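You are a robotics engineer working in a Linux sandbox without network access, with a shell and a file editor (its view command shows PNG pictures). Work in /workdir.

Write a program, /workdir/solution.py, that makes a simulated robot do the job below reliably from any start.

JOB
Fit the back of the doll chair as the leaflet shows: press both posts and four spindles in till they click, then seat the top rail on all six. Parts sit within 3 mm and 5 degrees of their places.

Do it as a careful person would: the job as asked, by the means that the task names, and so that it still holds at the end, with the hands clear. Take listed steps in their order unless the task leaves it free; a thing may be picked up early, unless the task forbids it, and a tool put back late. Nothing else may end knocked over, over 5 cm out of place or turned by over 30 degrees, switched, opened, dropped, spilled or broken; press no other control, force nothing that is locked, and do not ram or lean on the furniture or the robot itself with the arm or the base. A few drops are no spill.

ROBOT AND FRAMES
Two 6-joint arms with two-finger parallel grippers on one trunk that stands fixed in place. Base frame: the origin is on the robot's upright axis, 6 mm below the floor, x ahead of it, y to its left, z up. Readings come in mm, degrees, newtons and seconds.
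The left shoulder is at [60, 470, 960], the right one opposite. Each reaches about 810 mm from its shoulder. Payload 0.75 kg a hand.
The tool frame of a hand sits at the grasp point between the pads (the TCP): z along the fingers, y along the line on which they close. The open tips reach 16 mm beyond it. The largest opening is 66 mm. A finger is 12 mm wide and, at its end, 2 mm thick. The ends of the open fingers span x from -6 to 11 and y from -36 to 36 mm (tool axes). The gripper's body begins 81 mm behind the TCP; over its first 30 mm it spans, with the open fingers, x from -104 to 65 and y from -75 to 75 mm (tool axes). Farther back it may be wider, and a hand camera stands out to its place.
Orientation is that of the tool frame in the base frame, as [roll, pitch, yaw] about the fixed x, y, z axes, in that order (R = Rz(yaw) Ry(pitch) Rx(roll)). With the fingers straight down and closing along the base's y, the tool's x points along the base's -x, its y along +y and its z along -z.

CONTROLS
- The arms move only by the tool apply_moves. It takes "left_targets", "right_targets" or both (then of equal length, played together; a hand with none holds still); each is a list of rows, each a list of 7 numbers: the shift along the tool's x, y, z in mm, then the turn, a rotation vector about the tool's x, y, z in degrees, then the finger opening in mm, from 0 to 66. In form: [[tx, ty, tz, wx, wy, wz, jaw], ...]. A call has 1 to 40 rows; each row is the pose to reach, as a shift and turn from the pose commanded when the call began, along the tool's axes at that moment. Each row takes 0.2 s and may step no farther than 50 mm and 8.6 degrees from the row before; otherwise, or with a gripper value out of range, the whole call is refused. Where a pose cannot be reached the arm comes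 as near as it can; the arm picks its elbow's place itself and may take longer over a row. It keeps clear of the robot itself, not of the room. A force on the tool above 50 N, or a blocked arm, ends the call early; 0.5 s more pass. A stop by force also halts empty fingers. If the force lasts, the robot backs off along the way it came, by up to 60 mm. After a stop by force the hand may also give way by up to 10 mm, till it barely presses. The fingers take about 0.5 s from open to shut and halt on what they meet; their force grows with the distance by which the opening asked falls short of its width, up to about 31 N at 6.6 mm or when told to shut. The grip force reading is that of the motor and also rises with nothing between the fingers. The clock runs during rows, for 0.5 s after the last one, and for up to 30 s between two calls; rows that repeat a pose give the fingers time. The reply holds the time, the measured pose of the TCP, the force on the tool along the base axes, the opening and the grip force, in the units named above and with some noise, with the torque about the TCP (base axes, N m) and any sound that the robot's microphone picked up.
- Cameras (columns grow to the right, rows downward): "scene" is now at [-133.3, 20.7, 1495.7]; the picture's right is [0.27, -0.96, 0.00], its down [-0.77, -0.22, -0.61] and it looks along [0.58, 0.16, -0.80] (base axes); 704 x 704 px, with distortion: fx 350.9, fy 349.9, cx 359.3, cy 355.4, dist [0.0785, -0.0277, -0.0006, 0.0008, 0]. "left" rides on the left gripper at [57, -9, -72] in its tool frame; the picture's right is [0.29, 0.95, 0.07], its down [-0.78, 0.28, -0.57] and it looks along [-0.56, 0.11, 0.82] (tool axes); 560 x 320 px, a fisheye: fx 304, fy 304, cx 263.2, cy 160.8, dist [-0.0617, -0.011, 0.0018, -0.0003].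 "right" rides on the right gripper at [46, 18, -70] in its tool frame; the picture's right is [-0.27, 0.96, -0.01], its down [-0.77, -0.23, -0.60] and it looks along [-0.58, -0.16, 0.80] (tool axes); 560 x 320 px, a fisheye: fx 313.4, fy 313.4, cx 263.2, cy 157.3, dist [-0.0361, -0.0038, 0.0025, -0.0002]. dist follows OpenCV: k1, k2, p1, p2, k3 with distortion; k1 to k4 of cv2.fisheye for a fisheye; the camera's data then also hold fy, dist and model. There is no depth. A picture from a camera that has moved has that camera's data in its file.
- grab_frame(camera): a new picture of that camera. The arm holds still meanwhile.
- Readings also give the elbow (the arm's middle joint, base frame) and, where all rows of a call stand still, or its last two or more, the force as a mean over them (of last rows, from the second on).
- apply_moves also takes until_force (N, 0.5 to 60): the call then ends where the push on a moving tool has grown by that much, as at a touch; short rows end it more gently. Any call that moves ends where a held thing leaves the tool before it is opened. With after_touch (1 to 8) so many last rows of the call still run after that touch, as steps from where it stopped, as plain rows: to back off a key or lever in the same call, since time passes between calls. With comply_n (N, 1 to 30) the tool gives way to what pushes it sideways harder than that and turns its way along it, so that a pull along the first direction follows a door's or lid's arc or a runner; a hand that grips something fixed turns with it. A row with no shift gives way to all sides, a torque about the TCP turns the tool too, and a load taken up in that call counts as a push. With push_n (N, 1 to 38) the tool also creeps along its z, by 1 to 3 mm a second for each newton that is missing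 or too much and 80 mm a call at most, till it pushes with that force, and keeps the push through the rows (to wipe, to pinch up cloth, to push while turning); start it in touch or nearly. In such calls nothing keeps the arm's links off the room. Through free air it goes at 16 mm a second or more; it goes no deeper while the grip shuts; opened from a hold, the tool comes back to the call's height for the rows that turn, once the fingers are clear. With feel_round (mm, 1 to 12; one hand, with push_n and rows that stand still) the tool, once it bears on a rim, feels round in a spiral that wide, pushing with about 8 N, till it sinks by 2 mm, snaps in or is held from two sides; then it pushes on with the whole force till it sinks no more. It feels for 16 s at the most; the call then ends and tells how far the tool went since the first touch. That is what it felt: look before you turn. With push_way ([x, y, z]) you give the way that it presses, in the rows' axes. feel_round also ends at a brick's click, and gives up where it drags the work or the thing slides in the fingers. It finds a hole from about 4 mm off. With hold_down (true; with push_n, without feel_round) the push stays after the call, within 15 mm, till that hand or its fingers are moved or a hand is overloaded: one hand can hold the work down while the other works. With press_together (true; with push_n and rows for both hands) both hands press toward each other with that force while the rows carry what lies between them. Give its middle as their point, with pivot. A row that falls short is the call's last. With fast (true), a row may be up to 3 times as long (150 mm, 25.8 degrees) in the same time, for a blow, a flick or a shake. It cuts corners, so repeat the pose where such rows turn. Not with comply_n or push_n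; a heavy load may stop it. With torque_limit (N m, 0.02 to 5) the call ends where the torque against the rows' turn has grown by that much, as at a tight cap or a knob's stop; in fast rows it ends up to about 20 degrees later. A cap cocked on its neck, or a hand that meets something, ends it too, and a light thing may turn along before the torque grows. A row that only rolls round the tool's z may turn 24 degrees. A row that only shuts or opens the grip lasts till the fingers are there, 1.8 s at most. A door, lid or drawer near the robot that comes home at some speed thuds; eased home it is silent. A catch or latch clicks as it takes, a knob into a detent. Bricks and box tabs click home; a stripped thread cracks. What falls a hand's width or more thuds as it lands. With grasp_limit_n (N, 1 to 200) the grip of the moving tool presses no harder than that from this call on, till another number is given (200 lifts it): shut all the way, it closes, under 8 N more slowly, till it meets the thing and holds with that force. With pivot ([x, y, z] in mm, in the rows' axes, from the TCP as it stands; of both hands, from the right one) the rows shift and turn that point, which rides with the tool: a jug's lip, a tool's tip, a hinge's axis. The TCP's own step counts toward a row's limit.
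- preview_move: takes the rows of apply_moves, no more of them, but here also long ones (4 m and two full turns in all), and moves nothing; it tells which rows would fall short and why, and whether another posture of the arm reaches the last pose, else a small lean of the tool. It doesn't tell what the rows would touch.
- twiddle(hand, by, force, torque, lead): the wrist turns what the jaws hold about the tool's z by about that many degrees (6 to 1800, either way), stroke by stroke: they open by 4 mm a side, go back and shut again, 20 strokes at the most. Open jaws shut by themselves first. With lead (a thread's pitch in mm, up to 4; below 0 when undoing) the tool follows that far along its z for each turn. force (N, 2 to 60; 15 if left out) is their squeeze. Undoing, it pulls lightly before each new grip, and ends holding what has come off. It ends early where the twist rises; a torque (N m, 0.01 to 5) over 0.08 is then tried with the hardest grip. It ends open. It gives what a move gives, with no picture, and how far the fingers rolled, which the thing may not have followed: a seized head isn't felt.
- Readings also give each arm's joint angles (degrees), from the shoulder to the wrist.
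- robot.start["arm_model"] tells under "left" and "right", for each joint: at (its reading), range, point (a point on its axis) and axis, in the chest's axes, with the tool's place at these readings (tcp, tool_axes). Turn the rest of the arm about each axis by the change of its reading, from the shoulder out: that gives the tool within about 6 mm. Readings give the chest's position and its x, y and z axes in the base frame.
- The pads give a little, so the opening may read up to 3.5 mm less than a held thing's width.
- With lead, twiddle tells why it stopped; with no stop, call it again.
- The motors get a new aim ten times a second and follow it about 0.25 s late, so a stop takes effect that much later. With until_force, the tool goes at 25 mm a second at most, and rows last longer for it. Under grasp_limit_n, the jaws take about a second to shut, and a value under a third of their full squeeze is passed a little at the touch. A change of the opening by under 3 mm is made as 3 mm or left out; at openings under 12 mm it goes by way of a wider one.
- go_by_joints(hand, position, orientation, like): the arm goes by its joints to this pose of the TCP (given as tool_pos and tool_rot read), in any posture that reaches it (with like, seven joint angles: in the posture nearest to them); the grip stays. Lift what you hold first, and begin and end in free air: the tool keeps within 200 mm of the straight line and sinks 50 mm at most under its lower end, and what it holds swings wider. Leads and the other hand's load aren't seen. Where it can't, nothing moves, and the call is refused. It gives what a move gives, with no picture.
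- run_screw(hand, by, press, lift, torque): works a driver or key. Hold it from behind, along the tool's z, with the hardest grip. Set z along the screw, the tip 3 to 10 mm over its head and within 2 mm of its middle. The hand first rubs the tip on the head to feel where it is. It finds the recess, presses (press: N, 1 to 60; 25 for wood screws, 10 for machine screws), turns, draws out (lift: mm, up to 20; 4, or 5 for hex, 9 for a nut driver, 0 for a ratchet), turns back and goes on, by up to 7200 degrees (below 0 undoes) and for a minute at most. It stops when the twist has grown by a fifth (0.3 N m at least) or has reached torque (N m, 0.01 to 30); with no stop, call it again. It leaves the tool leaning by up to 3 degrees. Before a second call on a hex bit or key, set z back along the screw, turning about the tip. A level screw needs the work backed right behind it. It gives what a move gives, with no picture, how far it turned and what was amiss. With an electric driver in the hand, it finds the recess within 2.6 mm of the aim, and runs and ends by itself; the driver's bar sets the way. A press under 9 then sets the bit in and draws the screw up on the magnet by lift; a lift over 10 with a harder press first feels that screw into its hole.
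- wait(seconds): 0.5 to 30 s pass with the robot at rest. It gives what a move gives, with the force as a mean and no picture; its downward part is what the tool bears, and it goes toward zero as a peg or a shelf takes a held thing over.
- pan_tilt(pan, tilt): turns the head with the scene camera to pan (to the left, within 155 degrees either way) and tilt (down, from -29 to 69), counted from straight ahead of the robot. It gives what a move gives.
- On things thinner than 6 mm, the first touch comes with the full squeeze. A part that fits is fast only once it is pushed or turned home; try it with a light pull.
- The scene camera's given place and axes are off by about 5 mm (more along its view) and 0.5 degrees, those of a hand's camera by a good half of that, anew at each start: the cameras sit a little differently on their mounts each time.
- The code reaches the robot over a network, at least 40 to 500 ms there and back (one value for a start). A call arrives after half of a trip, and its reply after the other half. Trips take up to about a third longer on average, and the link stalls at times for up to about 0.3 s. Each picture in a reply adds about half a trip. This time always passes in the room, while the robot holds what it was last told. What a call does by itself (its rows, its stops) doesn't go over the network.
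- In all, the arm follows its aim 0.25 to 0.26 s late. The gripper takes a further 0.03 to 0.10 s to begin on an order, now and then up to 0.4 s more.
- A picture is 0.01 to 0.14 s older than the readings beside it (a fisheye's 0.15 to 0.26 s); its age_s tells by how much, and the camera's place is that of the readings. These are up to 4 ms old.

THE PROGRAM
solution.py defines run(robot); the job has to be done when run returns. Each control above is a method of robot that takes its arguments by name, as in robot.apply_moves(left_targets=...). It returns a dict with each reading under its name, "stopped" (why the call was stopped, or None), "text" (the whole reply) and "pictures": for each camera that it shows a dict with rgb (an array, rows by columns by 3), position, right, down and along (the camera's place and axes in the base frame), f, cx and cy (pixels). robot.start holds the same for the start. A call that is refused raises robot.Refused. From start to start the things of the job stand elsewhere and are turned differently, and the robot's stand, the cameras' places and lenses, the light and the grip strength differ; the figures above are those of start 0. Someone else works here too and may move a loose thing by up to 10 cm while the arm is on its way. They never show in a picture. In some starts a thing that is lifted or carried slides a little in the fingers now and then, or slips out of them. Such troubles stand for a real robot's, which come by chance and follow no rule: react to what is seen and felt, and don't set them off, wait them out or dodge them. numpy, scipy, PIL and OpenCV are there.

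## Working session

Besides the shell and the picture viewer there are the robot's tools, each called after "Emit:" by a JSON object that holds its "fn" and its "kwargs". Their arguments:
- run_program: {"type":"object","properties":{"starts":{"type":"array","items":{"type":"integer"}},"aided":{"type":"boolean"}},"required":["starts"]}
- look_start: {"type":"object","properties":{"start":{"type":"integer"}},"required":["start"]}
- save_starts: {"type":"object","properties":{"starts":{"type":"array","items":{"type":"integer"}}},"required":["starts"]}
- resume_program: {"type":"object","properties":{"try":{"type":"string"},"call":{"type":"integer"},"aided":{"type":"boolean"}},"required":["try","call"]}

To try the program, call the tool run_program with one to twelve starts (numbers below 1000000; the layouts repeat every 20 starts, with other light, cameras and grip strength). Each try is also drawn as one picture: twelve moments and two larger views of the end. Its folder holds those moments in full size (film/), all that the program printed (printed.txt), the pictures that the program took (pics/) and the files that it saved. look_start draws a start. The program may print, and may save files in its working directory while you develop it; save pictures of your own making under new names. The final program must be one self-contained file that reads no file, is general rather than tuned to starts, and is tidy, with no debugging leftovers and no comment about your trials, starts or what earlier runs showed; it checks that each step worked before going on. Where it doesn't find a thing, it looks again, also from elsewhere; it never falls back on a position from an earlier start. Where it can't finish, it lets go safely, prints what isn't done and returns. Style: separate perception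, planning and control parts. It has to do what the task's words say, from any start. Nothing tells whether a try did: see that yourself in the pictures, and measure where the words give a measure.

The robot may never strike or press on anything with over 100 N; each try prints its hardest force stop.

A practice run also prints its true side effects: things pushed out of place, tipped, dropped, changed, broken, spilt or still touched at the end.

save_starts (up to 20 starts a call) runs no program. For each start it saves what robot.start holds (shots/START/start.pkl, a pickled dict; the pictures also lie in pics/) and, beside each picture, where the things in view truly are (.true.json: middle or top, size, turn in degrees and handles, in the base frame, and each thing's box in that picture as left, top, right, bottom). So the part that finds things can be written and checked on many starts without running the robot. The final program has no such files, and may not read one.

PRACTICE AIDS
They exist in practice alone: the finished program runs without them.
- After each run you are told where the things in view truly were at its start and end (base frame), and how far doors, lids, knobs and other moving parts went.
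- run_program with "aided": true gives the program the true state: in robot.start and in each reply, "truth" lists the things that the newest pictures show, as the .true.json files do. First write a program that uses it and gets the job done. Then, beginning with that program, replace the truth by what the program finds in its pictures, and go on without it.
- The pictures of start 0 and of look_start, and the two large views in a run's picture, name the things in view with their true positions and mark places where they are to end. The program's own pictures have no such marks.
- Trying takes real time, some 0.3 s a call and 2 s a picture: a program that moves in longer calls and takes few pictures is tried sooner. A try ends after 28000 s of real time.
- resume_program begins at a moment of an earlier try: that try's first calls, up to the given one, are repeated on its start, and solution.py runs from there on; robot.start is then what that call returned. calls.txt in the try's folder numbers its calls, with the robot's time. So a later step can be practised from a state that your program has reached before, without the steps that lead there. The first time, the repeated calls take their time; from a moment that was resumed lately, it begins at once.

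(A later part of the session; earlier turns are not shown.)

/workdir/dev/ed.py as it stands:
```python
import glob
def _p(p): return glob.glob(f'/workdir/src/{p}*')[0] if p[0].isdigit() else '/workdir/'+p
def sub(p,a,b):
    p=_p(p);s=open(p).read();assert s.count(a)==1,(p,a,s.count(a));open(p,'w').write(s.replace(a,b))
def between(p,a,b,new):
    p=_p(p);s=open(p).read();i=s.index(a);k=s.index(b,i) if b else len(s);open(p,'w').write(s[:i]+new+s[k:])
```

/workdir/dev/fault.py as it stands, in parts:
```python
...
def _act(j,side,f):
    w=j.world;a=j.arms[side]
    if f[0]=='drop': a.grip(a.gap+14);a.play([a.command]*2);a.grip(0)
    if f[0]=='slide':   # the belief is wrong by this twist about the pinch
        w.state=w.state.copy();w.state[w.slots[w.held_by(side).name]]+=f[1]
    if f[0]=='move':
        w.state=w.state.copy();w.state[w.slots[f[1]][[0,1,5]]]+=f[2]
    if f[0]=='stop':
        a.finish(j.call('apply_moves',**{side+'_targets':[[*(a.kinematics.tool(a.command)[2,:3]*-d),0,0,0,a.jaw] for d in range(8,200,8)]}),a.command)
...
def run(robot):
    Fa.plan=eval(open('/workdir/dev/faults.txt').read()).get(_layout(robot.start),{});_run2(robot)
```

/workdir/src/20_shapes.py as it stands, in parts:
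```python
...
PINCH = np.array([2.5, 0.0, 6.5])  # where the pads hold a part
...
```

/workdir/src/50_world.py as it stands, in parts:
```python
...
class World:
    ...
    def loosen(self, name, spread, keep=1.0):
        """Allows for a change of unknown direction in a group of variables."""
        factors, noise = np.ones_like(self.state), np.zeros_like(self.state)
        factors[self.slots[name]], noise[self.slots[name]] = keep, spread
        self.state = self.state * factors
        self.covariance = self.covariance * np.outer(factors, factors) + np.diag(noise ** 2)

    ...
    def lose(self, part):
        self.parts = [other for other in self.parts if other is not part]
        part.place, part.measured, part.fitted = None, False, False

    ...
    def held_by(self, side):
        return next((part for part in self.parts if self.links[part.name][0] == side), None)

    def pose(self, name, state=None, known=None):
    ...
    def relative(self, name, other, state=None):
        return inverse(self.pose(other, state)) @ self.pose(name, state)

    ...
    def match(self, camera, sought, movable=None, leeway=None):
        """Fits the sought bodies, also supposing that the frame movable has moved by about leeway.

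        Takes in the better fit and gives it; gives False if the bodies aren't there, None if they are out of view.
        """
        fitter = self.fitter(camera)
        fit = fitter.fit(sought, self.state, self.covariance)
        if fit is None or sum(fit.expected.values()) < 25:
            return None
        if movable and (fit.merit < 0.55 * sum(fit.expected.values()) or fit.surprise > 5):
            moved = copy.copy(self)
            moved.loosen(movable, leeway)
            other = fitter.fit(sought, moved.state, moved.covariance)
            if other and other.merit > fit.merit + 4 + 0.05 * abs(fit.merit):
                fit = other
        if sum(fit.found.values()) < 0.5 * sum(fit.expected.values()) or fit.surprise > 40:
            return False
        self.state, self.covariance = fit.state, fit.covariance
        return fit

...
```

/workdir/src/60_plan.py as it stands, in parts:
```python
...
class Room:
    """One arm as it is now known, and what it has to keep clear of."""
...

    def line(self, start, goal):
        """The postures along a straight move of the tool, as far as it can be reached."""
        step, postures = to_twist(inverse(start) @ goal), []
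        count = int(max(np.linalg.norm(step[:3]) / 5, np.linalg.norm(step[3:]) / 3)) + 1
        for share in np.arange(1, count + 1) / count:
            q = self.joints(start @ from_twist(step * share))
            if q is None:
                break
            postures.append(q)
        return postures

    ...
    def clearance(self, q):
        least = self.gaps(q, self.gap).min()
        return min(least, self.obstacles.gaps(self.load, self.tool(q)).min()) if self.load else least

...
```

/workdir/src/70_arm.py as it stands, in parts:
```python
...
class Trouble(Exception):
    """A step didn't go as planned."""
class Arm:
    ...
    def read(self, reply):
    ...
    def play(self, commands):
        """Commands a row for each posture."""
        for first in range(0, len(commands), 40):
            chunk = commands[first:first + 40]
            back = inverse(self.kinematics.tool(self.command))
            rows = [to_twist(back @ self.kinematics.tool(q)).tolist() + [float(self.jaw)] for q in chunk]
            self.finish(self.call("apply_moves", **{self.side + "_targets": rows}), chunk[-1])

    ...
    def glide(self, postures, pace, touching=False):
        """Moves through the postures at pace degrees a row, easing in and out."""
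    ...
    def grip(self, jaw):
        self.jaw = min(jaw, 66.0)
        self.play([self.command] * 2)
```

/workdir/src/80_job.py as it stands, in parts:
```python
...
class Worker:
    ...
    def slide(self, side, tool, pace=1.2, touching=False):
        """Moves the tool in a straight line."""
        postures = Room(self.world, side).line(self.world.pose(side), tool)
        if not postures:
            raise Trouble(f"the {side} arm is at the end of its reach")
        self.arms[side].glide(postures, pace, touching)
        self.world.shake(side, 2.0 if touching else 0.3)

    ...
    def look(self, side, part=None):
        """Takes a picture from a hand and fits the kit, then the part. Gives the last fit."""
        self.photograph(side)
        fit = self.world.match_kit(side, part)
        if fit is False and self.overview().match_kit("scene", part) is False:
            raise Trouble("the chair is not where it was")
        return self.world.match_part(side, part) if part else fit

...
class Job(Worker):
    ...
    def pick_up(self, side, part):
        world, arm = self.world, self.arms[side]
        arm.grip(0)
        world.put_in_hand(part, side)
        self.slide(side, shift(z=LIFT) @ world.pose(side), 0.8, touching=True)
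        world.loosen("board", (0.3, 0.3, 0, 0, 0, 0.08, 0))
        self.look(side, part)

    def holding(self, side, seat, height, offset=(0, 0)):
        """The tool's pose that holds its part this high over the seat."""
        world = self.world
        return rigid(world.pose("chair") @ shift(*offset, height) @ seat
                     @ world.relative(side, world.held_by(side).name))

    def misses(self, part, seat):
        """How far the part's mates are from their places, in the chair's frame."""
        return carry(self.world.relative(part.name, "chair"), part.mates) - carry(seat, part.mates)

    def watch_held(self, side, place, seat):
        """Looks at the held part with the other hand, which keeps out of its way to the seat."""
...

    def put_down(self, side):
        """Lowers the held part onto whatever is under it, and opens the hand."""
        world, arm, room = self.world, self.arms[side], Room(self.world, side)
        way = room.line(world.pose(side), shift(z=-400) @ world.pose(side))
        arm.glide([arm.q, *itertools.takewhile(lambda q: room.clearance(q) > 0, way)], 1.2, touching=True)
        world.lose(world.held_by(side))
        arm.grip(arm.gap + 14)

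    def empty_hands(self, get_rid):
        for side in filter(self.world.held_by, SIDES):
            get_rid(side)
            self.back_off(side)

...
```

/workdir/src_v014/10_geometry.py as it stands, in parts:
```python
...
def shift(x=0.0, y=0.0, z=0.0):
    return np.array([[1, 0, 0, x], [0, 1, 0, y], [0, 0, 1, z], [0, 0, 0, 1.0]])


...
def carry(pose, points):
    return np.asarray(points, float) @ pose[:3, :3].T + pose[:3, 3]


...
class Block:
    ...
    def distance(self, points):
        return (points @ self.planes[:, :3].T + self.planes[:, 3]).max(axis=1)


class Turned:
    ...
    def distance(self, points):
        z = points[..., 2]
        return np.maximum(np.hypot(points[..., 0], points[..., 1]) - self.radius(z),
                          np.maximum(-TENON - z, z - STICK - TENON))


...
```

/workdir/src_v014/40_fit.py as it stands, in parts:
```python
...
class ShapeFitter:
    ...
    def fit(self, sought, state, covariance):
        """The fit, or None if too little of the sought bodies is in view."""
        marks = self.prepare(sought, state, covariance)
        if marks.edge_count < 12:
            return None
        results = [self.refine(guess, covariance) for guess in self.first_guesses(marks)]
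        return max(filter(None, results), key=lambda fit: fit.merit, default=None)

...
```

```bash
cd /workdir && cat > /tmp/e4.py <<'EOF'
import sys;sys.path.insert(0,'/workdir/dev')
from ed import *
sub('50','< 0.5 * sum(fit.expected.values()) or fit.surprise > 40','< 0.47 * sum(fit.expected.values()) + 6 or fit.surprise > 40')
sub('80','''        world.loosen("board", (0.3, 0.3, 0, 0, 0, 0.08, 0))
        self.look(side, part)
''','''        world.loosen("board", (0.3, 0.3, 0, 0, 0, 0.08, 0))
        self.look(side, part)
        if part.shape.distance(carry(world.relative(side, part.name), [PINCH]))[0] > 2:
            self.put_down(side)
            raise Trouble(f"{part.name} hung by the fingertips")

    def put_down(self, side):
        """Lowers the held part onto whatever is under it, and opens the hand."""
        world, arm, room = self.world, self.arms[side], Room(self.world, side)
        way = room.line(world.pose(side), shift(z=-400) @ world.pose(side), 2.0)
        arm.glide([arm.q, *itertools.takewhile(lambda q: room.clearance(q) > -1, way)], 1.2, touching=True)
        world.lose(world.held_by(side))
        arm.grip(arm.gap + 14)
''')
s=open('/workdir/src/80_job.py').read();i=s.rindex('    def put_down(');k=s.index('    def empty_hands');open('/workdir/src/80_job.py','w').write(s[:i]+s[k:])
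sub('60','def line(self, start, goal):','def line(self, start, goal, spacing=5.0):')
sub('60','np.linalg.norm(step[:3]) / 5,','np.linalg.norm(step[:3]) / spacing,')
sub('dev/fault.py',"    if f[0]=='drop': a.grip(a.gap+14);a.play([a.command]*2);a.grip(0)\n","""    if f[0]=='drop':
        if len(f)>1:j.slide(side,shift(z=f[1][2])@w.pose(side));j.slide(side,shift(*f[1][:2])@w.pose(side))
        a.grip(64);a.play([a.command]*4);w.lose(w.held_by(side));raise Trouble('dropped')
""")
EOF
python /tmp/e4.py && cat > dev/faults.txt <<'EOF'
{4:{'bring1':('drop',(20,-40,80))},
 11:{'bring3':('drop',(-10,30,80))},
 0:{'check_grasp5':('drop',(-20,0,25))},
 9:{'check_grasp3':('drop',(-20,-30,25))},
 2:{'bring7':('drop',(0,-30,110))},
 10:{'bring6':('drop',(-20,30,80))}}
EOF
dev/build.sh dev/hook.py dev/fault.py
```

```text
(no output)
```

Emit:
{"fn": "run_program", "kwargs": {"starts": [4,11,0,9,2,10], "aided": true}}

```text
start 4: the program ran to its end; ended at 618 s after 225 calls; force stops 0; side effects: chair post1 was dropped, not set down; picture: runs/018_start4/film.png
truly, at the start (base frame, mm): top rail middle [473.0, 282.0, 773.0], turned -100.0 degrees; back post middle [362.0, 331.0, 819.0], turned -57.0 degrees; back post middle [357.0, 252.0, 819.0], turned 16.0 degrees; spindle middle [331.0, -104.0, 819.0], turned -24.0 degrees; spindle middle [325.0, -183.0, 819.0], turned -179.0 degrees; spindle middle [430.0, -111.0, 819.0], turned 138.0 degrees; spindle middle [424.0, -191.0, 819.0], turned 70.0 degrees; doll chair middle [432.0, 58.0, 809.0], turned -94.0 degrees; chair work board middle [412.0, 59.0, 752.0], turned -94.0 degrees
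truly, at the end (base frame, mm): top rail middle [473.0, 282.0, 773.0], turned -100.0 degrees; back post middle [382.0, 293.0, 832.0], turned -57.0 degrees; back post middle [357.0, 252.0, 819.0], turned 16.0 degrees; spindle middle [331.0, -104.0, 819.0], turned -24.0 degrees; spindle middle [325.0, -183.0, 819.0], turned -179.0 degrees; spindle middle [430.0, -111.0, 819.0], turned 138.0 degrees; spindle middle [424.0, -191.0, 819.0], turned 70.0 degrees; doll chair middle [432.0, 58.0, 809.0], turned -94.0 degrees
Trouble: dropped.
Trouble: post 1 is not to be seen.
Trouble: post 1 is not to be seen.
Trouble: post 1 is not to be seen.
Trouble: post 1 is not to be seen.
Trouble: post 1 is not to be seen.
Trouble: post 1 is not to be seen.
Not fitted: post 1, post 2, spindle 1, spindle 2, spindle 3, spindle 4, top rail.
END calls 225 t 617.8 cpu 65

start 11: the program ran to its end; ended at 299 s after 124 calls; force stops 0; side effects: none; picture: runs/018_start11/film.png
truly, at the start (base frame, mm): top rail middle [458.0, 314.0, 786.0], turned 94.0 degrees; back post middle [328.0, 349.0, 830.0], turned 19.0 degrees; back post middle [331.0, 272.0, 830.0], turned -50.0 degrees; spindle middle [347.0, -75.0, 830.0], turned -71.0 degrees; spindle middle [351.0, -152.0, 830.0], turned 24.0 degrees; spindle middle [444.0, -71.0, 830.0], turned -93.0 degrees; spindle middle [447.0, -148.0, 830.0], turned -51.0 degrees; doll chair middle [426.0, 93.0, 820.0], turned -87.0 degrees; chair work board middle [407.0, 92.0, 765.0], turned -87.0 degrees
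truly, at the end (base frame, mm): top rail middle [458.0, 314.0, 786.0], turned 94.0 degrees; back post middle [485.0, 30.0, 922.0], turned 69.0 degrees; back post middle [479.0, 161.0, 922.0], turned -37.0 degrees; spindle middle [438.0, 13.0, 774.0], turned -156.0 degrees; spindle middle [351.0, -152.0, 830.0], turned 24.0 degrees; spindle middle [444.0, -71.0, 830.0], turned -93.0 degrees; spindle middle [447.0, -148.0, 830.0], turned -51.0 degrees; doll chair middle [426.0, 93.0, 821.0], turned -87.0 degrees; folded teal t-shirt middle [436.0, -605.0, 776.0]; chair work board middle [407.0, 92.0, 765.0], turned -87.0 degrees; folded teal t-shirt middle [437.0, -596.0, 756.0]
Trouble: dropped.
Trouble: no hand can get at spindle 1 and bring it to its place.
Trouble: no hand can get at spindle 1 and bring it to its place.
Trouble: no hand can get at spindle 1 and bring it to its place.
Trouble: no hand can get at spindle 1 and bring it to its place.
Trouble: no hand can get at spindle 1 and bring it to its place.
Trouble: no hand can get at spindle 1 and bring it to its place.
Not fitted: spindle 1, spindle 2, spindle 3, spindle 4, top rail.
END calls 124 t 299.1 cpu 49

start 0: the program ran to its end; ended at 353 s after 134 calls; force stops 0; side effects: none; picture: runs/018_start0/film.png
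truly, at the start (base frame, mm): top rail middle [431.0, 339.0, 785.0], turned 84.0 degrees; back post middle [310.0, 364.0, 829.0], turned 92.0 degrees; back post middle [330.0, 290.0, 829.0], turned -105.0 degrees; spindle middle [417.0, -43.0, 829.0], turned 3.0 degrees; spindle middle [436.0, -117.0, 829.0], turned 164.0 degrees; spindle middle [509.0, -18.0, 829.0], turned 107.0 degrees; spindle middle [528.0, -92.0, 829.0], turned 23.0 degrees; doll chair middle [459.0, 136.0, 819.0], turned -75.0 degrees; folded teal t-shirt middle [597.0, -523.0, 775.0]; folded teal t-shirt middle [605.0, -522.0, 756.0]; chair work board middle [440.0, 132.0, 764.0], turned -75.0 degrees
truly, at the end (base frame, mm): top rail middle [431.0, 339.0, 785.0], turned 84.0 degrees; back post middle [529.0, 87.0, 920.0], turned 153.0 degrees; back post middle [496.0, 213.0, 920.0], turned -27.0 degrees; spindle middle [508.0, 130.0, 881.0], turned -92.0 degrees; spindle middle [436.0, -117.0, 829.0], turned 164.0 degrees; spindle middle [509.0, -19.0, 829.0], turned 107.0 degrees; spindle middle [528.0, -93.0, 829.0], turned 23.0 degrees; doll chair middle [459.0, 136.0, 820.0], turned -75.0 degrees; chair work board middle [440.0, 132.0, 764.0], turned -75.0 degrees
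Trouble: dropped.
Trouble: no hand can get at spindle 1 and bring it to its place.
Trouble: no hand can get at spindle 1 and bring it to its place.
Trouble: no hand can get at spindle 1 and bring it to its place.
Trouble: no hand can get at spindle 1 and bring it to its place.
Trouble: no hand can get at spindle 1 and bring it to its place.
Trouble: no hand can get at spindle 1 and bring it to its place.
Not fitted: spindle 1, spindle 2, spindle 3, spindle 4, top rail.
END calls 134 t 353.1 cpu 68

start 9: the program ran to its end; ended at 681 s after 233 calls; force stops 0; side effects: chair post1 was dropped, not set down; picture: runs/018_start9/film.png
truly, at the start (base frame, mm): top rail middle [450.0, 289.0, 786.0], turned 87.0 degrees; back post middle [322.0, 334.0, 831.0], turned -154.0 degrees; back post middle [337.0, 258.0, 831.0], turned 124.0 degrees; spindle middle [402.0, -83.0, 831.0], turned 143.0 degrees; spindle middle [417.0, -159.0, 831.0], turned 67.0 degrees; spindle middle [497.0, -65.0, 831.0], turned 156.0 degrees; spindle middle [511.0, -141.0, 831.0], turned 113.0 degrees; doll chair middle [456.0, 94.0, 820.0], turned -79.0 degrees; chair work board middle [438.0, 91.0, 765.0], turned -79.0 degrees; folded teal t-shirt middle [585.0, -576.0, 776.0]; folded teal t-shirt middle [592.0, -572.0, 756.0]
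truly, at the end (base frame, mm): top rail middle [450.0, 289.0, 786.0], turned 87.0 degrees; back post middle [503.0, 5.0, 826.0], turned -96.0 degrees; back post middle [337.0, 258.0, 831.0], turned 124.0 degrees; spindle middle [402.0, -83.0, 831.0], turned 143.0 degrees; spindle middle [417.0, -159.0, 831.0], turned 67.0 degrees; spindle middle [497.0, -65.0, 831.0], turned 156.0 degrees; spindle middle [511.0, -141.0, 831.0], turned 113.0 degrees; doll chair middle [457.0, 94.0, 821.0], turned -79.0 degrees
Trouble: dropped.
Trouble: post 1 is not to be seen.
Trouble: post 1 is not to be seen.
Trouble: post 1 is not to be seen.
Trouble: post 1 is not to be seen.
Trouble: post 1 is not to be seen.
Trouble: post 1 is not to be seen.
Not fitted: post 1, post 2, spindle 1, spindle 2, spindle 3, spindle 4, top rail.
END calls 233 t 681.3 cpu 62

start 2: the program ran to its end; ended at 597 s after 319 calls; force stops 0; side effects: none; picture: runs/018_start2/film.png
truly, at the start (base frame, mm): top rail middle [419.0, 337.0, 781.0], turned -74.0 degrees; back post middle [292.0, 363.0, 827.0], turned 136.0 degrees; back post middle [300.0, 284.0, 827.0], turned -44.0 degrees; spindle middle [339.0, -71.0, 827.0], turned 161.0 degrees; spindle middle [347.0, -150.0, 827.0], turned -19.0 degrees; spindle middle [437.0, -61.0, 827.0], turned -69.0 degrees; spindle middle [446.0, -140.0, 827.0], turned -119.0 degrees; doll chair middle [409.0, 106.0, 817.0], turned -84.0 degrees; chair work board middle [390.0, 104.0, 759.0], turned -84.0 degrees
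truly, at the end (base frame, mm): top rail middle [467.0, 112.0, 990.0], turned -84.0 degrees; back post middle [474.0, 45.0, 921.0], turned -171.0 degrees; back post middle [460.0, 179.0, 921.0], turned -5.0 degrees; spindle middle [471.0, 74.0, 921.0], turned 157.0 degrees; spindle middle [465.0, 125.0, 921.0], turned 0.0 degrees; spindle middle [468.0, 99.0, 921.0], turned -92.0 degrees; spindle middle [463.0, 151.0, 921.0], turned -79.0 degrees; doll chair middle [409.0, 106.0, 817.0], turned -84.0 degrees; chair work board middle [390.0, 104.0, 759.0], turned -84.0 degrees; folded teal t-shirt middle [430.0, -609.0, 770.0]
Trouble: dropped.
All six sticks have clicked home and the top rail is seated.
END calls 319 t 597.2 cpu 71

start 10: the program ran to its end; ended at 515 s after 251 calls; force stops 0; side effects: chair spindle3 was dropped, not set down; picture: runs/018_start10/film.png
truly, at the start (base frame, mm): top rail middle [432.0, 290.0, 776.0], turned 180.0 degrees; back post middle [300.0, 324.0, 820.0], turned -133.0 degrees; back post middle [306.0, 248.0, 820.0], turned 2.0 degrees; spindle middle [334.0, -96.0, 820.0], turned -159.0 degrees; spindle middle [340.0, -172.0, 820.0], turned -164.0 degrees; spindle middle [429.0, -88.0, 820.0], turned -159.0 degrees; spindle middle [436.0, -164.0, 820.0], turned 149.0 degrees; doll chair middle [407.0, 73.0, 810.0], turned -85.0 degrees; chair work board middle [387.0, 72.0, 755.0], turned -85.0 degrees; chair leaflet middle [663.0, -48.0, 866.0], turned -85.0 degrees
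truly, at the end (base frame, mm): top rail middle [432.0, 290.0, 776.0], turned 180.0 degrees; back post middle [467.0, 13.0, 911.0], turned -79.0 degrees; back post middle [457.0, 143.0, 911.0], turned 72.0 degrees; spindle middle [459.0, 115.0, 911.0], turned -122.0 degrees; spindle middle [461.0, 90.0, 911.0], turned -143.0 degrees; spindle middle [404.0, -59.0, 816.0], turned -160.0 degrees; spindle middle [463.0, 66.0, 911.0], turned 111.0 degrees; doll chair middle [407.0, 73.0, 811.0], turned -85.0 degrees
Trouble: dropped.
Trouble: no hand can get at spindle 3 and bring it to its place.
Trouble: no hand can get at spindle 3 and bring it to its place.
Trouble: no hand can get at spindle 3 and bring it to its place.
Trouble: no hand can get at spindle 3 and bring it to its place.
Trouble: no hand can get at spindle 3 and bring it to its place.
Trouble: no hand can get at spindle 3 and bring it to its place.
Not fitted: spindle 3, top rail.
END calls 251 t 515.0 cpu 71
```

```bash
cd /workdir && ls && ls src dev && wc -l src/*.py && cat dev/build.sh
```

```text
dev
pics
runs
shots
solution.py
src
src_v012
src_v014
start0
v
dev:
a1.py
a10.py
a11.py
a12.py
a13.py
a2.py
a3.py
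a4.py
a5.py
a6.py
a7.py
a8.py
a9.py
b1.py
ba.pkl
ba.py
base0.py
base1.py
build.sh
c1.py
c10.py
c11.py
c2.py
c3.py
c4.py
c5.py
c6.py
c7.py
c8.py
c9.py
cam.py
e1.py
e2.py
e3.py
e4.py
e5.py
e6.py
e7.py
ed.py
err0.pkl
fault.py
faults.txt
fing.py
hook.py
jumps.py
kin.py
land.py
lib.py
off.py
reach.py
res.pkl
res.py
show.sh
summ.py
tile.py
x0.py
x1.py
x2.py
x3.py
x4.py

src:
10_geometry.py
20_shapes.py
30_picture.py
40_fit.py
50_world.py
55_search.py
60_plan.py
70_arm.py
80_job.py
   268 src/10_geometry.py
    82 src/20_shapes.py
   140 src/30_picture.py
   184 src/40_fit.py
   208 src/50_world.py
   156 src/55_search.py
   415 src/60_plan.py
   119 src/70_arm.py
   472 src/80_job.py
  2044 total
#!/bin/bash
# build.sh [hook files...]
cd /workdir; cat src/*.py "$@" > solution.py; python -c "import ast;ast.parse(open('/workdir/solution.py').read())"
```

```bash
cd /workdir && cat src/10_geometry.py src/20_shapes.py src/30_picture.py
```

```text
import copy
import itertools
import re
from collections import namedtuple
from functools import cached_property, lru_cache, partial

import cv2
import numpy as np
from scipy import ndimage
from scipy.sparse.csgraph import dijkstra
from scipy.spatial import ConvexHull
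from scipy.spatial.transform import Rotation

# ======================================================================================
# Geometry: poses are 4 x 4 matrices, lengths are in mm, angles in degrees
# ======================================================================================

UP = np.array([0.0, 0.0, 1.0])


def unit(v):
    return v / (np.linalg.norm(v, axis=-1, keepdims=True) + 1e-12)


def shift(x=0.0, y=0.0, z=0.0):
    return np.array([[1, 0, 0, x], [0, 1, 0, y], [0, 0, 1, z], [0, 0, 0, 1.0]])


def cos_sin(angle):
    return np.cos(np.radians(angle)), np.sin(np.radians(angle))


def turn_x(angle):
    c, s = cos_sin(angle)
    return np.array([[1, 0, 0, 0], [0, c, -s, 0], [0, s, c, 0], [0, 0, 0, 1.0]])


def turn_y(angle):
    c, s = cos_sin(angle)
    return np.array([[c, 0, s, 0], [0, 1, 0, 0], [-s, 0, c, 0], [0, 0, 0, 1.0]])


def turn_z(angle):
    c, s = cos_sin(angle)
    return np.array([[c, -s, 0, 0], [s, c, 0, 0], [0, 0, 1, 0], [0, 0, 0, 1.0]])


def sized(scale):
    return np.diag([scale, scale, scale, 1.0])


def from_twist(twist):
    """The pose of a shift (first three numbers) and a rotation vector (last three)."""
    pose = shift(*twist[:3])
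    pose[:3, :3] = cv2.Rodrigues(np.radians(np.asarray(twist[3:], float)))[0]
    return pose


def to_twist(pose):
    return np.r_[pose[:3, 3], Rotation.from_matrix(pose[:3, :3]).as_rotvec(degrees=True)]


def inverse(pose):
    return np.linalg.inv(pose)


def rigid(pose):
    """The pose without its change of size."""
    return pose @ sized(1 / np.linalg.norm(pose[:3, 0]))


def bearing(vector):
    return np.degrees(np.arctan2(vector[1], vector[0]))


def carry(pose, points):
    return np.asarray(points, float) @ pose[:3, :3].T + pose[:3, 3]


def angle_between(a, b):
    return np.degrees(np.arccos(np.clip(unit(a) @ unit(b), -1, 1)))


def wrapped(angle, period=360.0):
    return (angle + period / 2) % period - period / 2


# What a picture shows just inside an edge.
PAINT, FOLD, CREAM, WOOD, BLACK = range(5)

Edges = namedtuple("Edges", "points along outward kind")


class Block:
    """A convex solid, given by its corners."""

    def __init__(self, corners, kind):
        self.corners = np.array(corners, float)
        self.kind = kind
        hull = ConvexHull(self.corners)
        self.planes = np.unique(hull.equations.round(6), axis=0)
        self.ridges = []
        for face, neighbours in enumerate(hull.neighbors):
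            for k, other in enumerate(neighbours):
                first, second = hull.equations[face, :3], hull.equations[other, :3]
                if other > face and first @ second < 0.99999:
                    a, b = self.corners[np.delete(hull.simplices[face], k)]
                    upper, lower = (first, second) if first[2] >= second[2] else (second, first)
                    self.ridges.append((a, b, upper, lower))

    @classmethod
    def box(cls, xs, ys, zs, kind):
        return cls(list(itertools.product(xs, ys, zs)), kind)

    def wire(self, spacing):
        """Points along all ridges."""
        return np.vstack([np.linspace(a, b, int(np.linalg.norm(b - a) / spacing) + 2)
                          for a, b, _, _ in self.ridges])

    def edges(self, eye):
        """The outline, and the folds between a painted top and its sides, as seen from eye."""
        rows = []
        for a, b, upper, lower in self.ridges:
            sees_upper, sees_lower = (eye - a) @ upper > 0, (eye - a) @ lower > 0
            if sees_upper != sees_lower:
                outward, kind = upper + lower, self.kind
            elif sees_upper and self.kind == PAINT and upper[2] - lower[2] > 0.6:
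                outward, kind = lower - upper, FOLD
            else:
                continue
            count = int(np.linalg.norm(b - a)) + 1
            points = a + np.outer((np.arange(count) + 0.5) / count, b - a)
            rows.append(np.c_[points, np.tile([*unit(b - a), *outward, kind], (count, 1))])
        rows = np.vstack(rows) if rows else np.zeros((0, 10))
        return Edges(rows[:, :3], rows[:, 3:6], rows[:, 6:9], rows[:, 9].astype(int))

    def hides(self, eye, points, margin):
        """Which of the points lie behind this solid, grown by margin."""
        at_eye = self.planes[:, :3] @ eye + self.planes[:, 3] - margin
        rate = (points - eye) @ self.planes[:, :3].T
        crossing = -at_eye / np.where(np.abs(rate) < 1e-9, 1e-9, rate)
        enters = np.where(rate < -1e-9, crossing, 0).max(axis=1)
        leaves = np.where(rate >= -1e-9, crossing, 1).min(axis=1)
        return np.maximum(enters, 0) < np.minimum(leaves, 1)

    def distance(self, points):
        return (points @ self.planes[:, :3].T + self.planes[:, 3]).max(axis=1)


class Turned:
    """A turned stick along z, with its lower shoulder at z = 0 and a bare tenon at each end."""

    def __init__(self, body, tenon_radius, tip_radius, kind):
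        self.kind = kind
        self.tenon_radius, self.shaft_radius = tenon_radius, body[-1][1]
        tenon = [(0.0, tenon_radius), (TENON - TAPER, tenon_radius), (TENON, tip_radius)]
        self.profile = np.array([(-z, r) for z, r in tenon[::-1]] + body
                                + [(STICK + z, r) for z, r in tenon])
        self.heights = np.arange(-TENON + 0.5, STICK + TENON, 1.0)
        self.planes = np.array([(*cos_sin(angle), 0, -tenon_radius) for angle in range(0, 360, 45)]
                               + [(0, 0, -1, -TENON), (0, 0, 1, -STICK - TENON)])

    def radius(self, z):
        return np.interp(z, *self.profile.T)

    def wire(self, spacing):
        z = np.r_[-TENON, np.linspace(0.01, STICK - 0.01, int(STICK / spacing) + 2),
                  STICK + TENON - TAPER, STICK + TENON]
        return np.vstack([np.c_[self.radius(z) * c, self.radius(z) * s, z]
                          for c, s in map(cos_sin, range(0, 360, 45))])

    def edges(self, eye):
        """Both flanks and the rims of the tips and shoulders, as seen from eye."""
        far, toward = np.hypot(eye[0], eye[1]) + 1e-6, np.arctan2(eye[1], eye[0])
        z = self.heights
        r = self.radius(z)
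        slope = (self.radius(z + 0.2) - self.radius(z - 0.2)) / 0.4
        cosine = (r - slope * (z - eye[2])) / far
        kind = np.where((z > 0) & (z < STICK), self.kind, WOOD)
        rows = []
        for side in (1, -1):
            angle = toward + side * np.arccos(np.clip(cosine, -1, 1))
            c, s = np.cos(angle), np.sin(angle)
            flank = np.c_[r * c, r * s, z, slope * c, slope * s, np.ones_like(z), c, s, -slope, kind]
            rows.append(flank[np.abs(cosine) < 0.9])
        for index, facing, kind in ((0, -1, WOOD), (3, -1, self.kind), (-4, 1, self.kind), (-1, 1, WOOD)):
            height, rim = self.profile[index]
            turn = np.arange(-1.2, 1.21, 1 / rim)
            turn -= turn.mean()
            face_seen = (eye[2] - height) * facing > 0
            if face_seen and kind != WOOD:
                turn = turn[np.abs(np.sin(turn)) * rim > self.tenon_radius + 0.7]
            angle = toward + turn + np.pi * face_seen
            c, s, one = np.cos(angle), np.sin(angle), np.ones_like(angle)
            rows.append(np.c_[rim * c, rim * s, height * one, -s, c, 0 * one,
                              0 * one, 0 * one, facing * one, kind * one])
        rows = np.vstack(rows)
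        sight = unit(eye - rows[:, :3])
        probes = rows[:, None, :3] + sight[:, None] * np.array([-12, -6, 3, 6, 12, 20])[:, None]
        rows = rows[self.distance(probes).min(axis=1) > -0.05]
        return Edges(rows[:, :3], unit(rows[:, 3:6]), rows[:, 6:9], rows[:, 9].astype(int))

    def hides(self, eye, points, margin):
        way = points - eye
        share = np.clip(-(way[:, :2] @ eye[:2]) / ((way[:, :2] ** 2).sum(axis=1) + 1e-9), 0, 1)
        return self.distance(eye + way * share[:, None]) < margin

    def distance(self, points):
        z = points[..., 2]
        return np.maximum(np.hypot(points[..., 0], points[..., 1]) - self.radius(z),
                          np.maximum(-TENON - z, z - STICK - TENON))


class Kinematics:
    """An arm's six joints: waist, shoulder, elbow, forearm roll, wrist bend, wrist roll."""

    LOW = np.array([-150.0, -90.0, 17.0, -168.0, 3.0, -170.0])
    HIGH = np.array([150.0, 69.0, 168.0, 168.0, 122.0, 170.0])
    SPARE = np.array([5.0, 2.5, 11.0, 12.0, 11.0, 12.0])
    UPPER_ARM = np.array([59.55, 0.0, 300.0])
    FOREARM, HAND = 300.0, 199.75

    def __init__(self, side):
        self.mirror = -1 if side == "left" else 1
        self.shoulder = np.array([60.0, -470.0 * self.mirror, 960.0])

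    def frames(self, q):
        """The frames behind the shoulder, the elbow and the wrist's bend, and the tool's."""
        shoulder = shift(*self.shoulder) @ turn_z(self.mirror * q[0]) @ turn_y(q[1])
        elbow = shoulder @ shift(*self.UPPER_ARM) @ turn_y(q[2])
        wrist = elbow @ shift(z=self.FOREARM) @ turn_z(self.mirror * q[3]) @ turn_y(q[4])
        return shoulder, elbow, wrist, wrist @ shift(z=self.HAND) @ turn_z(self.mirror * q[5])

    def tool(self, q):
        return self.frames(q)[3]

    def jacobian(self, q, point):
        """The shift of a point that rides with the tool, and the tool's turn, per degree of each joint."""
        shoulder, elbow, wrist, _ = self.frames(q)
        axes = np.array([self.mirror * UP, shoulder[:3, 1], elbow[:3, 1],
                         self.mirror * elbow[:3, 2], wrist[:3, 1], self.mirror * wrist[:3, 2]])
        origins = np.array([frame[:3, 3] for frame in (shoulder, shoulder, elbow, wrist, wrist, wrist)])
        return np.vstack([np.radians(np.cross(axes, point - origins)).T, axes.T])

    def joints(self, tool):
        """The joint angles for a tool pose, with the elbow up and the wrist bent forward, or None."""
        wrist = tool[:3, 3] - self.HAND * tool[:3, 2] - self.shoulder
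        upper, fore = np.linalg.norm(self.UPPER_ARM), self.FOREARM
        cosine = (wrist @ wrist - upper ** 2 - fore ** 2) / (2 * upper * fore)
        if abs(cosine) > 1:
            return None
        bend, crank = np.arccos(cosine), np.arctan2(self.UPPER_ARM[0], self.UPPER_ARM[2])
        lean = (np.arctan2(np.hypot(*wrist[:2]), wrist[2])
                - np.arctan2(fore * np.sin(bend), upper + fore * cosine))
        waist, (shoulder, elbow) = bearing(wrist), np.degrees([lean - crank, bend + crank])
        m = (turn_z(waist) @ turn_y(shoulder + elbow))[:3, :3].T @ tool[:3, :3]
        roll, flex, spin = bearing(m[:, 2]), angle_between(m[:, 2], UP), bearing((-m[2, 0], m[2, 1]))
        return np.array([self.mirror * waist, shoulder, elbow, self.mirror * roll, flex, self.mirror * spin])

    def allows(self, q, spare=0.0):
        return bool(np.all(q >= self.LOW + spare) and np.all(q <= self.HIGH - spare))


def attitude(heading, dip):
    """The tool's turn with its fingers along heading, dipped below the level, the camera underneath."""
    return turn_z(heading) @ turn_y(90 + dip)


# ======================================================================================
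# The shapes of the kit (at a nominal size; its true size is measured) and of the hands.
# The chair's frame: origin in the middle of the seat's top, x toward the back, z up.
# ======================================================================================

STICK, TENON, TAPER = 93.9, 11.6, 4.0
POST = Turned([(0.0, 7.5), (3.3, 8.25), (8.0, 7.1), (13.5, 9.0), (22.2, 9.75), (31.5, 8.65), (39.0, 6.9),
               (42.4, 8.35), (46.8, 7.15), (70.0, 7.25), (STICK, 7.3)], 4.75, 3.0, PAINT)
SPINDLE = Turned([(0.0, 5.85), (3.3, 6.75), (8.0, 5.5), (13.5, 7.4), (22.2, 8.25), (31.5, 7.2), (39.0, 5.35),
                  (42.4, 6.8), (46.8, 5.7), (70.0, 5.8), (STICK, 5.9)], 3.35, 1.6, CREAM)
SEAT = Block.box((-72.7, 72.7), (-83.85, 83.85), (-16.7, 0), PAINT)
ARCH = np.array([(0.0, 38.1), (14.0, 37.7), (28.0, 36.6), (42.0, 34.7), (56.0, 32.0), (70.0, 28.2), (83.85, 22.6)])
RAIL = Block([(x, side * y, z) for x in (-9.5, 9.5) for side in (1, -1) for y, top in ARCH for z in (0, top)], PAINT)
BACK_X, POST_Y = 53.7, 64.85
BOARD_Z, STAND_Z = -107.3, -90.3
STAND_BLOCKS = (Block.box((-112, -63), (157, 282), (BOARD_Z, STAND_Z), WOOD),
                Block.box((-112, 32), (-262, -137), (BOARD_Z, STAND_Z), WOOD))
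LEGS = Block([(a * x, b * y, z) for x, y, z in ((62, 72, -17), (85, 93, BOARD_Z))
              for a in (1, -1) for b in (1, -1)], PAINT)
TABLE_Z = BOARD_Z - 20
BOARD = Block.box((-164, 122), (-314, 314), (TABLE_Z - 50, BOARD_Z), WOOD)
TABLE = Block.box((-500, 500), (-900, 900), (TABLE_Z - 200, TABLE_Z), WOOD)
LEAFLET_SPACE = Block([(x, y, z) for x, z in ((130, TABLE_Z), (215, 140), (400, 140), (400, TABLE_Z))
                       for y in (-560, 560)], CREAM)
SUPPORTS = (SEAT, *STAND_BLOCKS, BOARD, TABLE)

# How a shape can rest on a level top, with its middle over the origin.
LIES = {RAIL: (np.eye(4), shift(-19, 0, 9.5) @ turn_y(90)),
        **{stick: (shift(-STICK / 2, 0, stick.shaft_radius + 3.1) @ turn_y(91.9),) for stick in (POST, SPINDLE)}}


class Place:
    """A place for a shape, in the chair's frame. final: whether the leaflet wants a part there."""

    def __init__(self, shape, pose, final=False):
        self.shape, self.pose, self.final = shape, pose, final


HOLES = ([Place(POST, shift(BACK_X, y), final=True) for y in (POST_Y, -POST_Y)]
         + [Place(SPINDLE, shift(BACK_X, y), final=True) for y in (36.9, 12.3, -12.3, -36.9)])
CREST = Place(RAIL, shift(BACK_X, 0, STICK), final=True)
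STANDS = ([Place(POST, shift(-87.3, y, STAND_Z)) for y in (257.5, 181.4)]
          + [Place(SPINDLE, shift(x, y, STAND_Z)) for x in (-87.3, 7.7) for y in (-161.8, -237.8)])
RESTS = ([Place(RAIL, shift(x, y) @ turn_z(yaw))
          for x, y, yaw in ((-48, 0, 0), (-30, 0, 0), (-30, 0, 20), (-30, 0, -20), (-35, 58, 0), (-35, -58, 0),
                            (-48, 40, 90), (-48, -40, 90), (-45, 55, 45), (-45, -55, -45))]
         + [Place(stick, shift(-22) @ turn_z(yaw) @ LIES[stick][0])
            for stick in (POST, SPINDLE) for yaw in range(0, 360, 30)])

ROBOT_BLOCKS = (Block.box((-300, 165), (-650, 650), (600, 838), BLACK),
                *(Block.box((-120, 135), (y - 80, y + 80), (800, 1000), BLACK) for y in (470, -470)))
HAND_BLOCKS = (Block.box((-38, 38), (-75, 75), (-112, -79), BLACK),
               Block.box((-32, 32), (-32, 32), (-215, -112), BLACK),
               Block.box((-106, -30), (-25, 25), (-130, -78), BLACK))
HAND_CAMERA = Block.box((-13, 13), (-13, 13), (-28, -1), BLACK)
FOREARM = Block.box((-28, 28), (-45, 45), (-20, 315), BLACK)


class Finger(Block):
    """A finger in the tool's frame with the jaws shut; side is the sign of its y."""

    def __init__(self, side):
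        self.flip = np.array([1, side, 1])
        sections = ((17, 7.6, -2.4, 0.2, 1.9), (-26, 16.2, -17.8, 4.4, 20.4), (-52, 23.0, -28.0, 7.0, 26.0),
                    (-81, 24.0, -28.0, 0.0, 26.0))
        super().__init__(self.flip * [(x, y, z) for z, *spans in sections for x in spans[:2] for y in spans[2:]],
                         BLACK)

    def edges(self, eye):
        """The three ridges that the hand's own camera sees as the finger's outline."""
        ridges = (((8.19, 3.16, 14.0), (14.23, 16.06, -16.0), (1, 1, 0), 30),
                  ((-3.36, 0.47, 14.0), (-15.62, 3.84, -20.0), (-1, -1, 0), 30),
                  ((-1.5, 0.24, 16.88), (6.0, 0.24, 17.1), (0, -1, 1), 8))
        rows = np.vstack([np.c_[np.linspace(a, b, count), np.tile([*unit(np.subtract(b, a)), *outward], (count, 1))]
                          for a, b, outward, count in ridges]) * np.tile(self.flip, 3)
        return Edges(rows[:, :3], rows[:, 3:6], rows[:, 6:], np.full(len(rows), BLACK))


FINGERS = {1: Finger(1), -1: Finger(-1)}
PINCH = np.array([2.5, 0.0, 6.5])  # where the pads hold a part
FINGER_CORNER = np.array([7.6, 0.0, 17.0])  # the lowest point of dipped fingers

# ======================================================================================
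# Perception, part 1: what a single picture shows
# ======================================================================================


def ramp(value, low, high):
    return np.clip((value - low) / (high - low), 0, 1)


def paintness(rgb):
    """Above zero for the kit's blue-green paint, below zero for wood."""
    red, green, blue = rgb[..., 0], rgb[..., 1], rgb[..., 2]
    return (0.65 * green + 0.35 * blue - red) / (0.65 * green + 0.35 * blue + red + 20)


def white_balance(rgb):
    """Gains for a camera's colours that give the robot's own dark parts their usual warm grey."""
    pixels = cv2.blur(np.asarray(rgb, np.float32), (5, 5)).reshape(-1, 3) + 1
    light = pixels.mean(axis=1)
    low, high = np.percentile(light, (8, 28))
    tint = np.median((pixels / light[:, None])[(light >= low) & (light <= high)], axis=0)
    return np.clip(np.array([1.1, 1.0, 0.9], np.float32) / tint, 0.75, 1.3)


class Picture:
    """A picture with its lens. Points are given in the camera's frame."""

    def __init__(self, data, gains):
        self.rgb = np.asarray(data["rgb"], np.float32) * gains
        self.size = np.array(self.rgb.shape[1::-1])
        self.focal = np.array([data["f"], data.get("fy", data["f"])])
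        self.centre = np.array([data["cx"], data["cy"]])
        self.dist = np.array(data.get("dist", np.zeros(5)), float)
        self.fisheye = data.get("model") == "fisheye"
        self.told_pose = shift(*data["position"])
        axes = np.array([data["right"], data["down"], data["along"]]).T
        self.told_pose[:3, :3] = Rotation.from_matrix(axes).as_matrix()

    def project(self, points):
        k = self.dist
        if self.fisheye:
            off = np.hypot(points[..., 0], points[..., 1]) + 1e-9
            angle = np.arctan2(off, points[..., 2])
            a2 = np.minimum(angle, 1.4) ** 2
            bent = angle * (1 + a2 * (k[0] + a2 * (k[1] + a2 * (k[2] + a2 * k[3]))))
            return points[..., :2] * (bent / off)[..., None] * self.focal + self.centre
        depth = np.maximum(points[..., 2], 1.0)
        x, y = points[..., 0] / depth, points[..., 1] / depth
        r2 = np.minimum(x * x + y * y, 3.0)
        grow = 1 + r2 * (k[0] + r2 * (k[1] + r2 * k[4]))
        return np.stack([x * grow + 2 * k[2] * x * y + k[3] * (r2 + 2 * x * x),
                         y * grow + 2 * k[3] * x * y + k[2] * (r2 + 2 * y * y)], -1) * self.focal + self.centre

    def rays(self, pixels):
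        matrix = np.array([[self.focal[0], 0, self.centre[0]], [0, self.focal[1], self.centre[1]], [0, 0, 1]])
        undistort = cv2.fisheye.undistortPoints if self.fisheye else cv2.undistortPoints
        flat = undistort(np.array(pixels, float).reshape(-1, 1, 2), matrix, self.dist)[:, 0]
        return unit(np.c_[flat, np.ones(len(flat))])

    def covers(self, points, border=3):
        pixels = self.project(points)
        inside = np.all((pixels >= border) & (pixels <= self.size - 1 - border), axis=-1)
        return inside & (unit(points)[..., 2] > 0.57)

    def colours(self, pixels):
        """The colours at a two-dimensional array of pixel places."""
        pixels = pixels.astype(np.float32)
        return cv2.remap(self.rgb, pixels[..., 0], pixels[..., 1], cv2.INTER_LINEAR,
                         borderMode=cv2.BORDER_REPLICATE)

    def edge_candidates(self, pixels, normals, kind, reach):
        """Searches along each normal for edges that suit the kind.

        Gives two tables with a column for each whole step from -reach to reach: how well an edge
        there suits (0 where there is none), and its exact offset.
        """
        steps = np.arange(-reach - 3, reach + 4)
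        line = pixels[:, None] + normals[:, None] * steps[:, None]
        across = (normals[:, ::-1] * [1, -1])[:, None]
        colour = sum(self.colours(line + k * across) for k in (-1.2, 0, 1.2)) / 3
        light, paint = colour.mean(axis=2), paintness(colour)
        change = np.gradient(colour, axis=1)
        grey = change.mean(axis=2)
        strength = np.sqrt(grey ** 2 + 2.0 * ((change - grey[..., None]) ** 2).sum(axis=2))
        before, here, after = strength[:, 2:-4], strength[:, 3:-3], strength[:, 4:-2]
        light_in, light_out, paint_in, paint_out = light[:, 1:-5], light[:, 5:-1], paint[:, 1:-5], paint[:, 5:-1]
        painted = ramp(paint_in, 0.04, 0.10)
        bare = (1 - ramp(paint_in, 0.08, 0.16)) * ramp(light_in, 25, 45)
        darker_out = ramp((light_in - light_out) / (light_in + 10), 0.03, 0.2)
        suits = np.choose(kind[:, None], [
            painted * (0.4 + 0.6 * ramp(paint_in - paint_out, 0.02, 0.10)),
            painted * ramp(paint_out, 0.02, 0.08) * darker_out,
            bare,
            bare * (0.4 + 0.6 * ramp(paint_out - paint_in, 0.0, 0.05)),
            (1 - ramp(light_in, 90, 140)) * ramp(light_out - light_in, 5, 25)])
        peak = (here >= before) & (here > after)
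        inside = np.all((line[:, 3:-3] >= 2) & (line[:, 3:-3] <= self.size - 3), axis=-1)
        score = peak * inside * suits * here ** 2 / (here ** 2 + 5.0 ** 2)
        exact = steps[3:-3] + np.clip(0.5 * (after - before) / (2 * here - before - after + 1e-6), -0.5, 0.5)
        glare = 0.7 * (light_out - light_in) / (light_out + light_in + 1)  # the brighter side spreads
        return score, exact + glare

    def likeness(self, kind):
        """For each pixel, from 0 to 1: how much it looks like paint, or like a thin cream thing."""
        smooth = cv2.GaussianBlur(self.rgb, (0, 0), 0.7)
        if kind == PAINT:
            return ramp(paintness(smooth), 0.03, 0.10)
        white, width = smooth.min(axis=2), 45 if self.fisheye else 11
        ground = cv2.morphologyEx(white, cv2.MORPH_OPEN, np.ones((width, width), np.uint8))
        return ramp(white / (ground + 1), 1.15, 1.35) * ramp(white, 50, 80) * (paintness(smooth) < 0.05)

    @cached_property
    def dark_spots(self):
        """The middles and areas of small dark spots with paint all round: empty holes in the seat."""
        light = cv2.GaussianBlur(self.rgb[..., 1], (0, 0), 0.6)
        width = 55 if self.fisheye else 9
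        ground = cv2.morphologyEx(light, cv2.MORPH_CLOSE, np.ones((width // 2 | 1, width), np.uint8))
        depth = 1 - light / (ground + 1)
        paint = paintness(self.rgb)
        labels, _ = ndimage.label(depth > 0.36)
        spots = []
        for number, box in enumerate(ndimage.find_objects(labels), 1):
            rows, columns = (slice(part.start - 4, part.stop + 4) for part in box)
            if (min(rows.start, columns.start) < 0 or rows.stop > self.size[1] or columns.stop > self.size[0]
                    or max(rows.stop - rows.start, columns.stop - columns.start) > width + 12):
                continue
            away = ndimage.distance_transform_edt(labels[rows, columns] != number)
            ring = (away > 1.5) & (away < 3.1)
            if np.mean(paint[rows, columns][ring] > 0.07) < 0.9:
                continue
            local = 1 - light[rows, columns] / np.median(light[rows, columns][ring])
            deepest = local[away == 0].max()
            if deepest < 0.3 or local[ring].max() > 0.6 * deepest:
                continue
            weight = ramp(local, 0.25 * deepest, 0.6 * deepest) * (away < 2.1)
            row, column = ndimage.center_of_mass(weight)
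            spots.append((columns.start + column, rows.start + row, weight.sum()))
        return np.array(spots).reshape(-1, 3)
```

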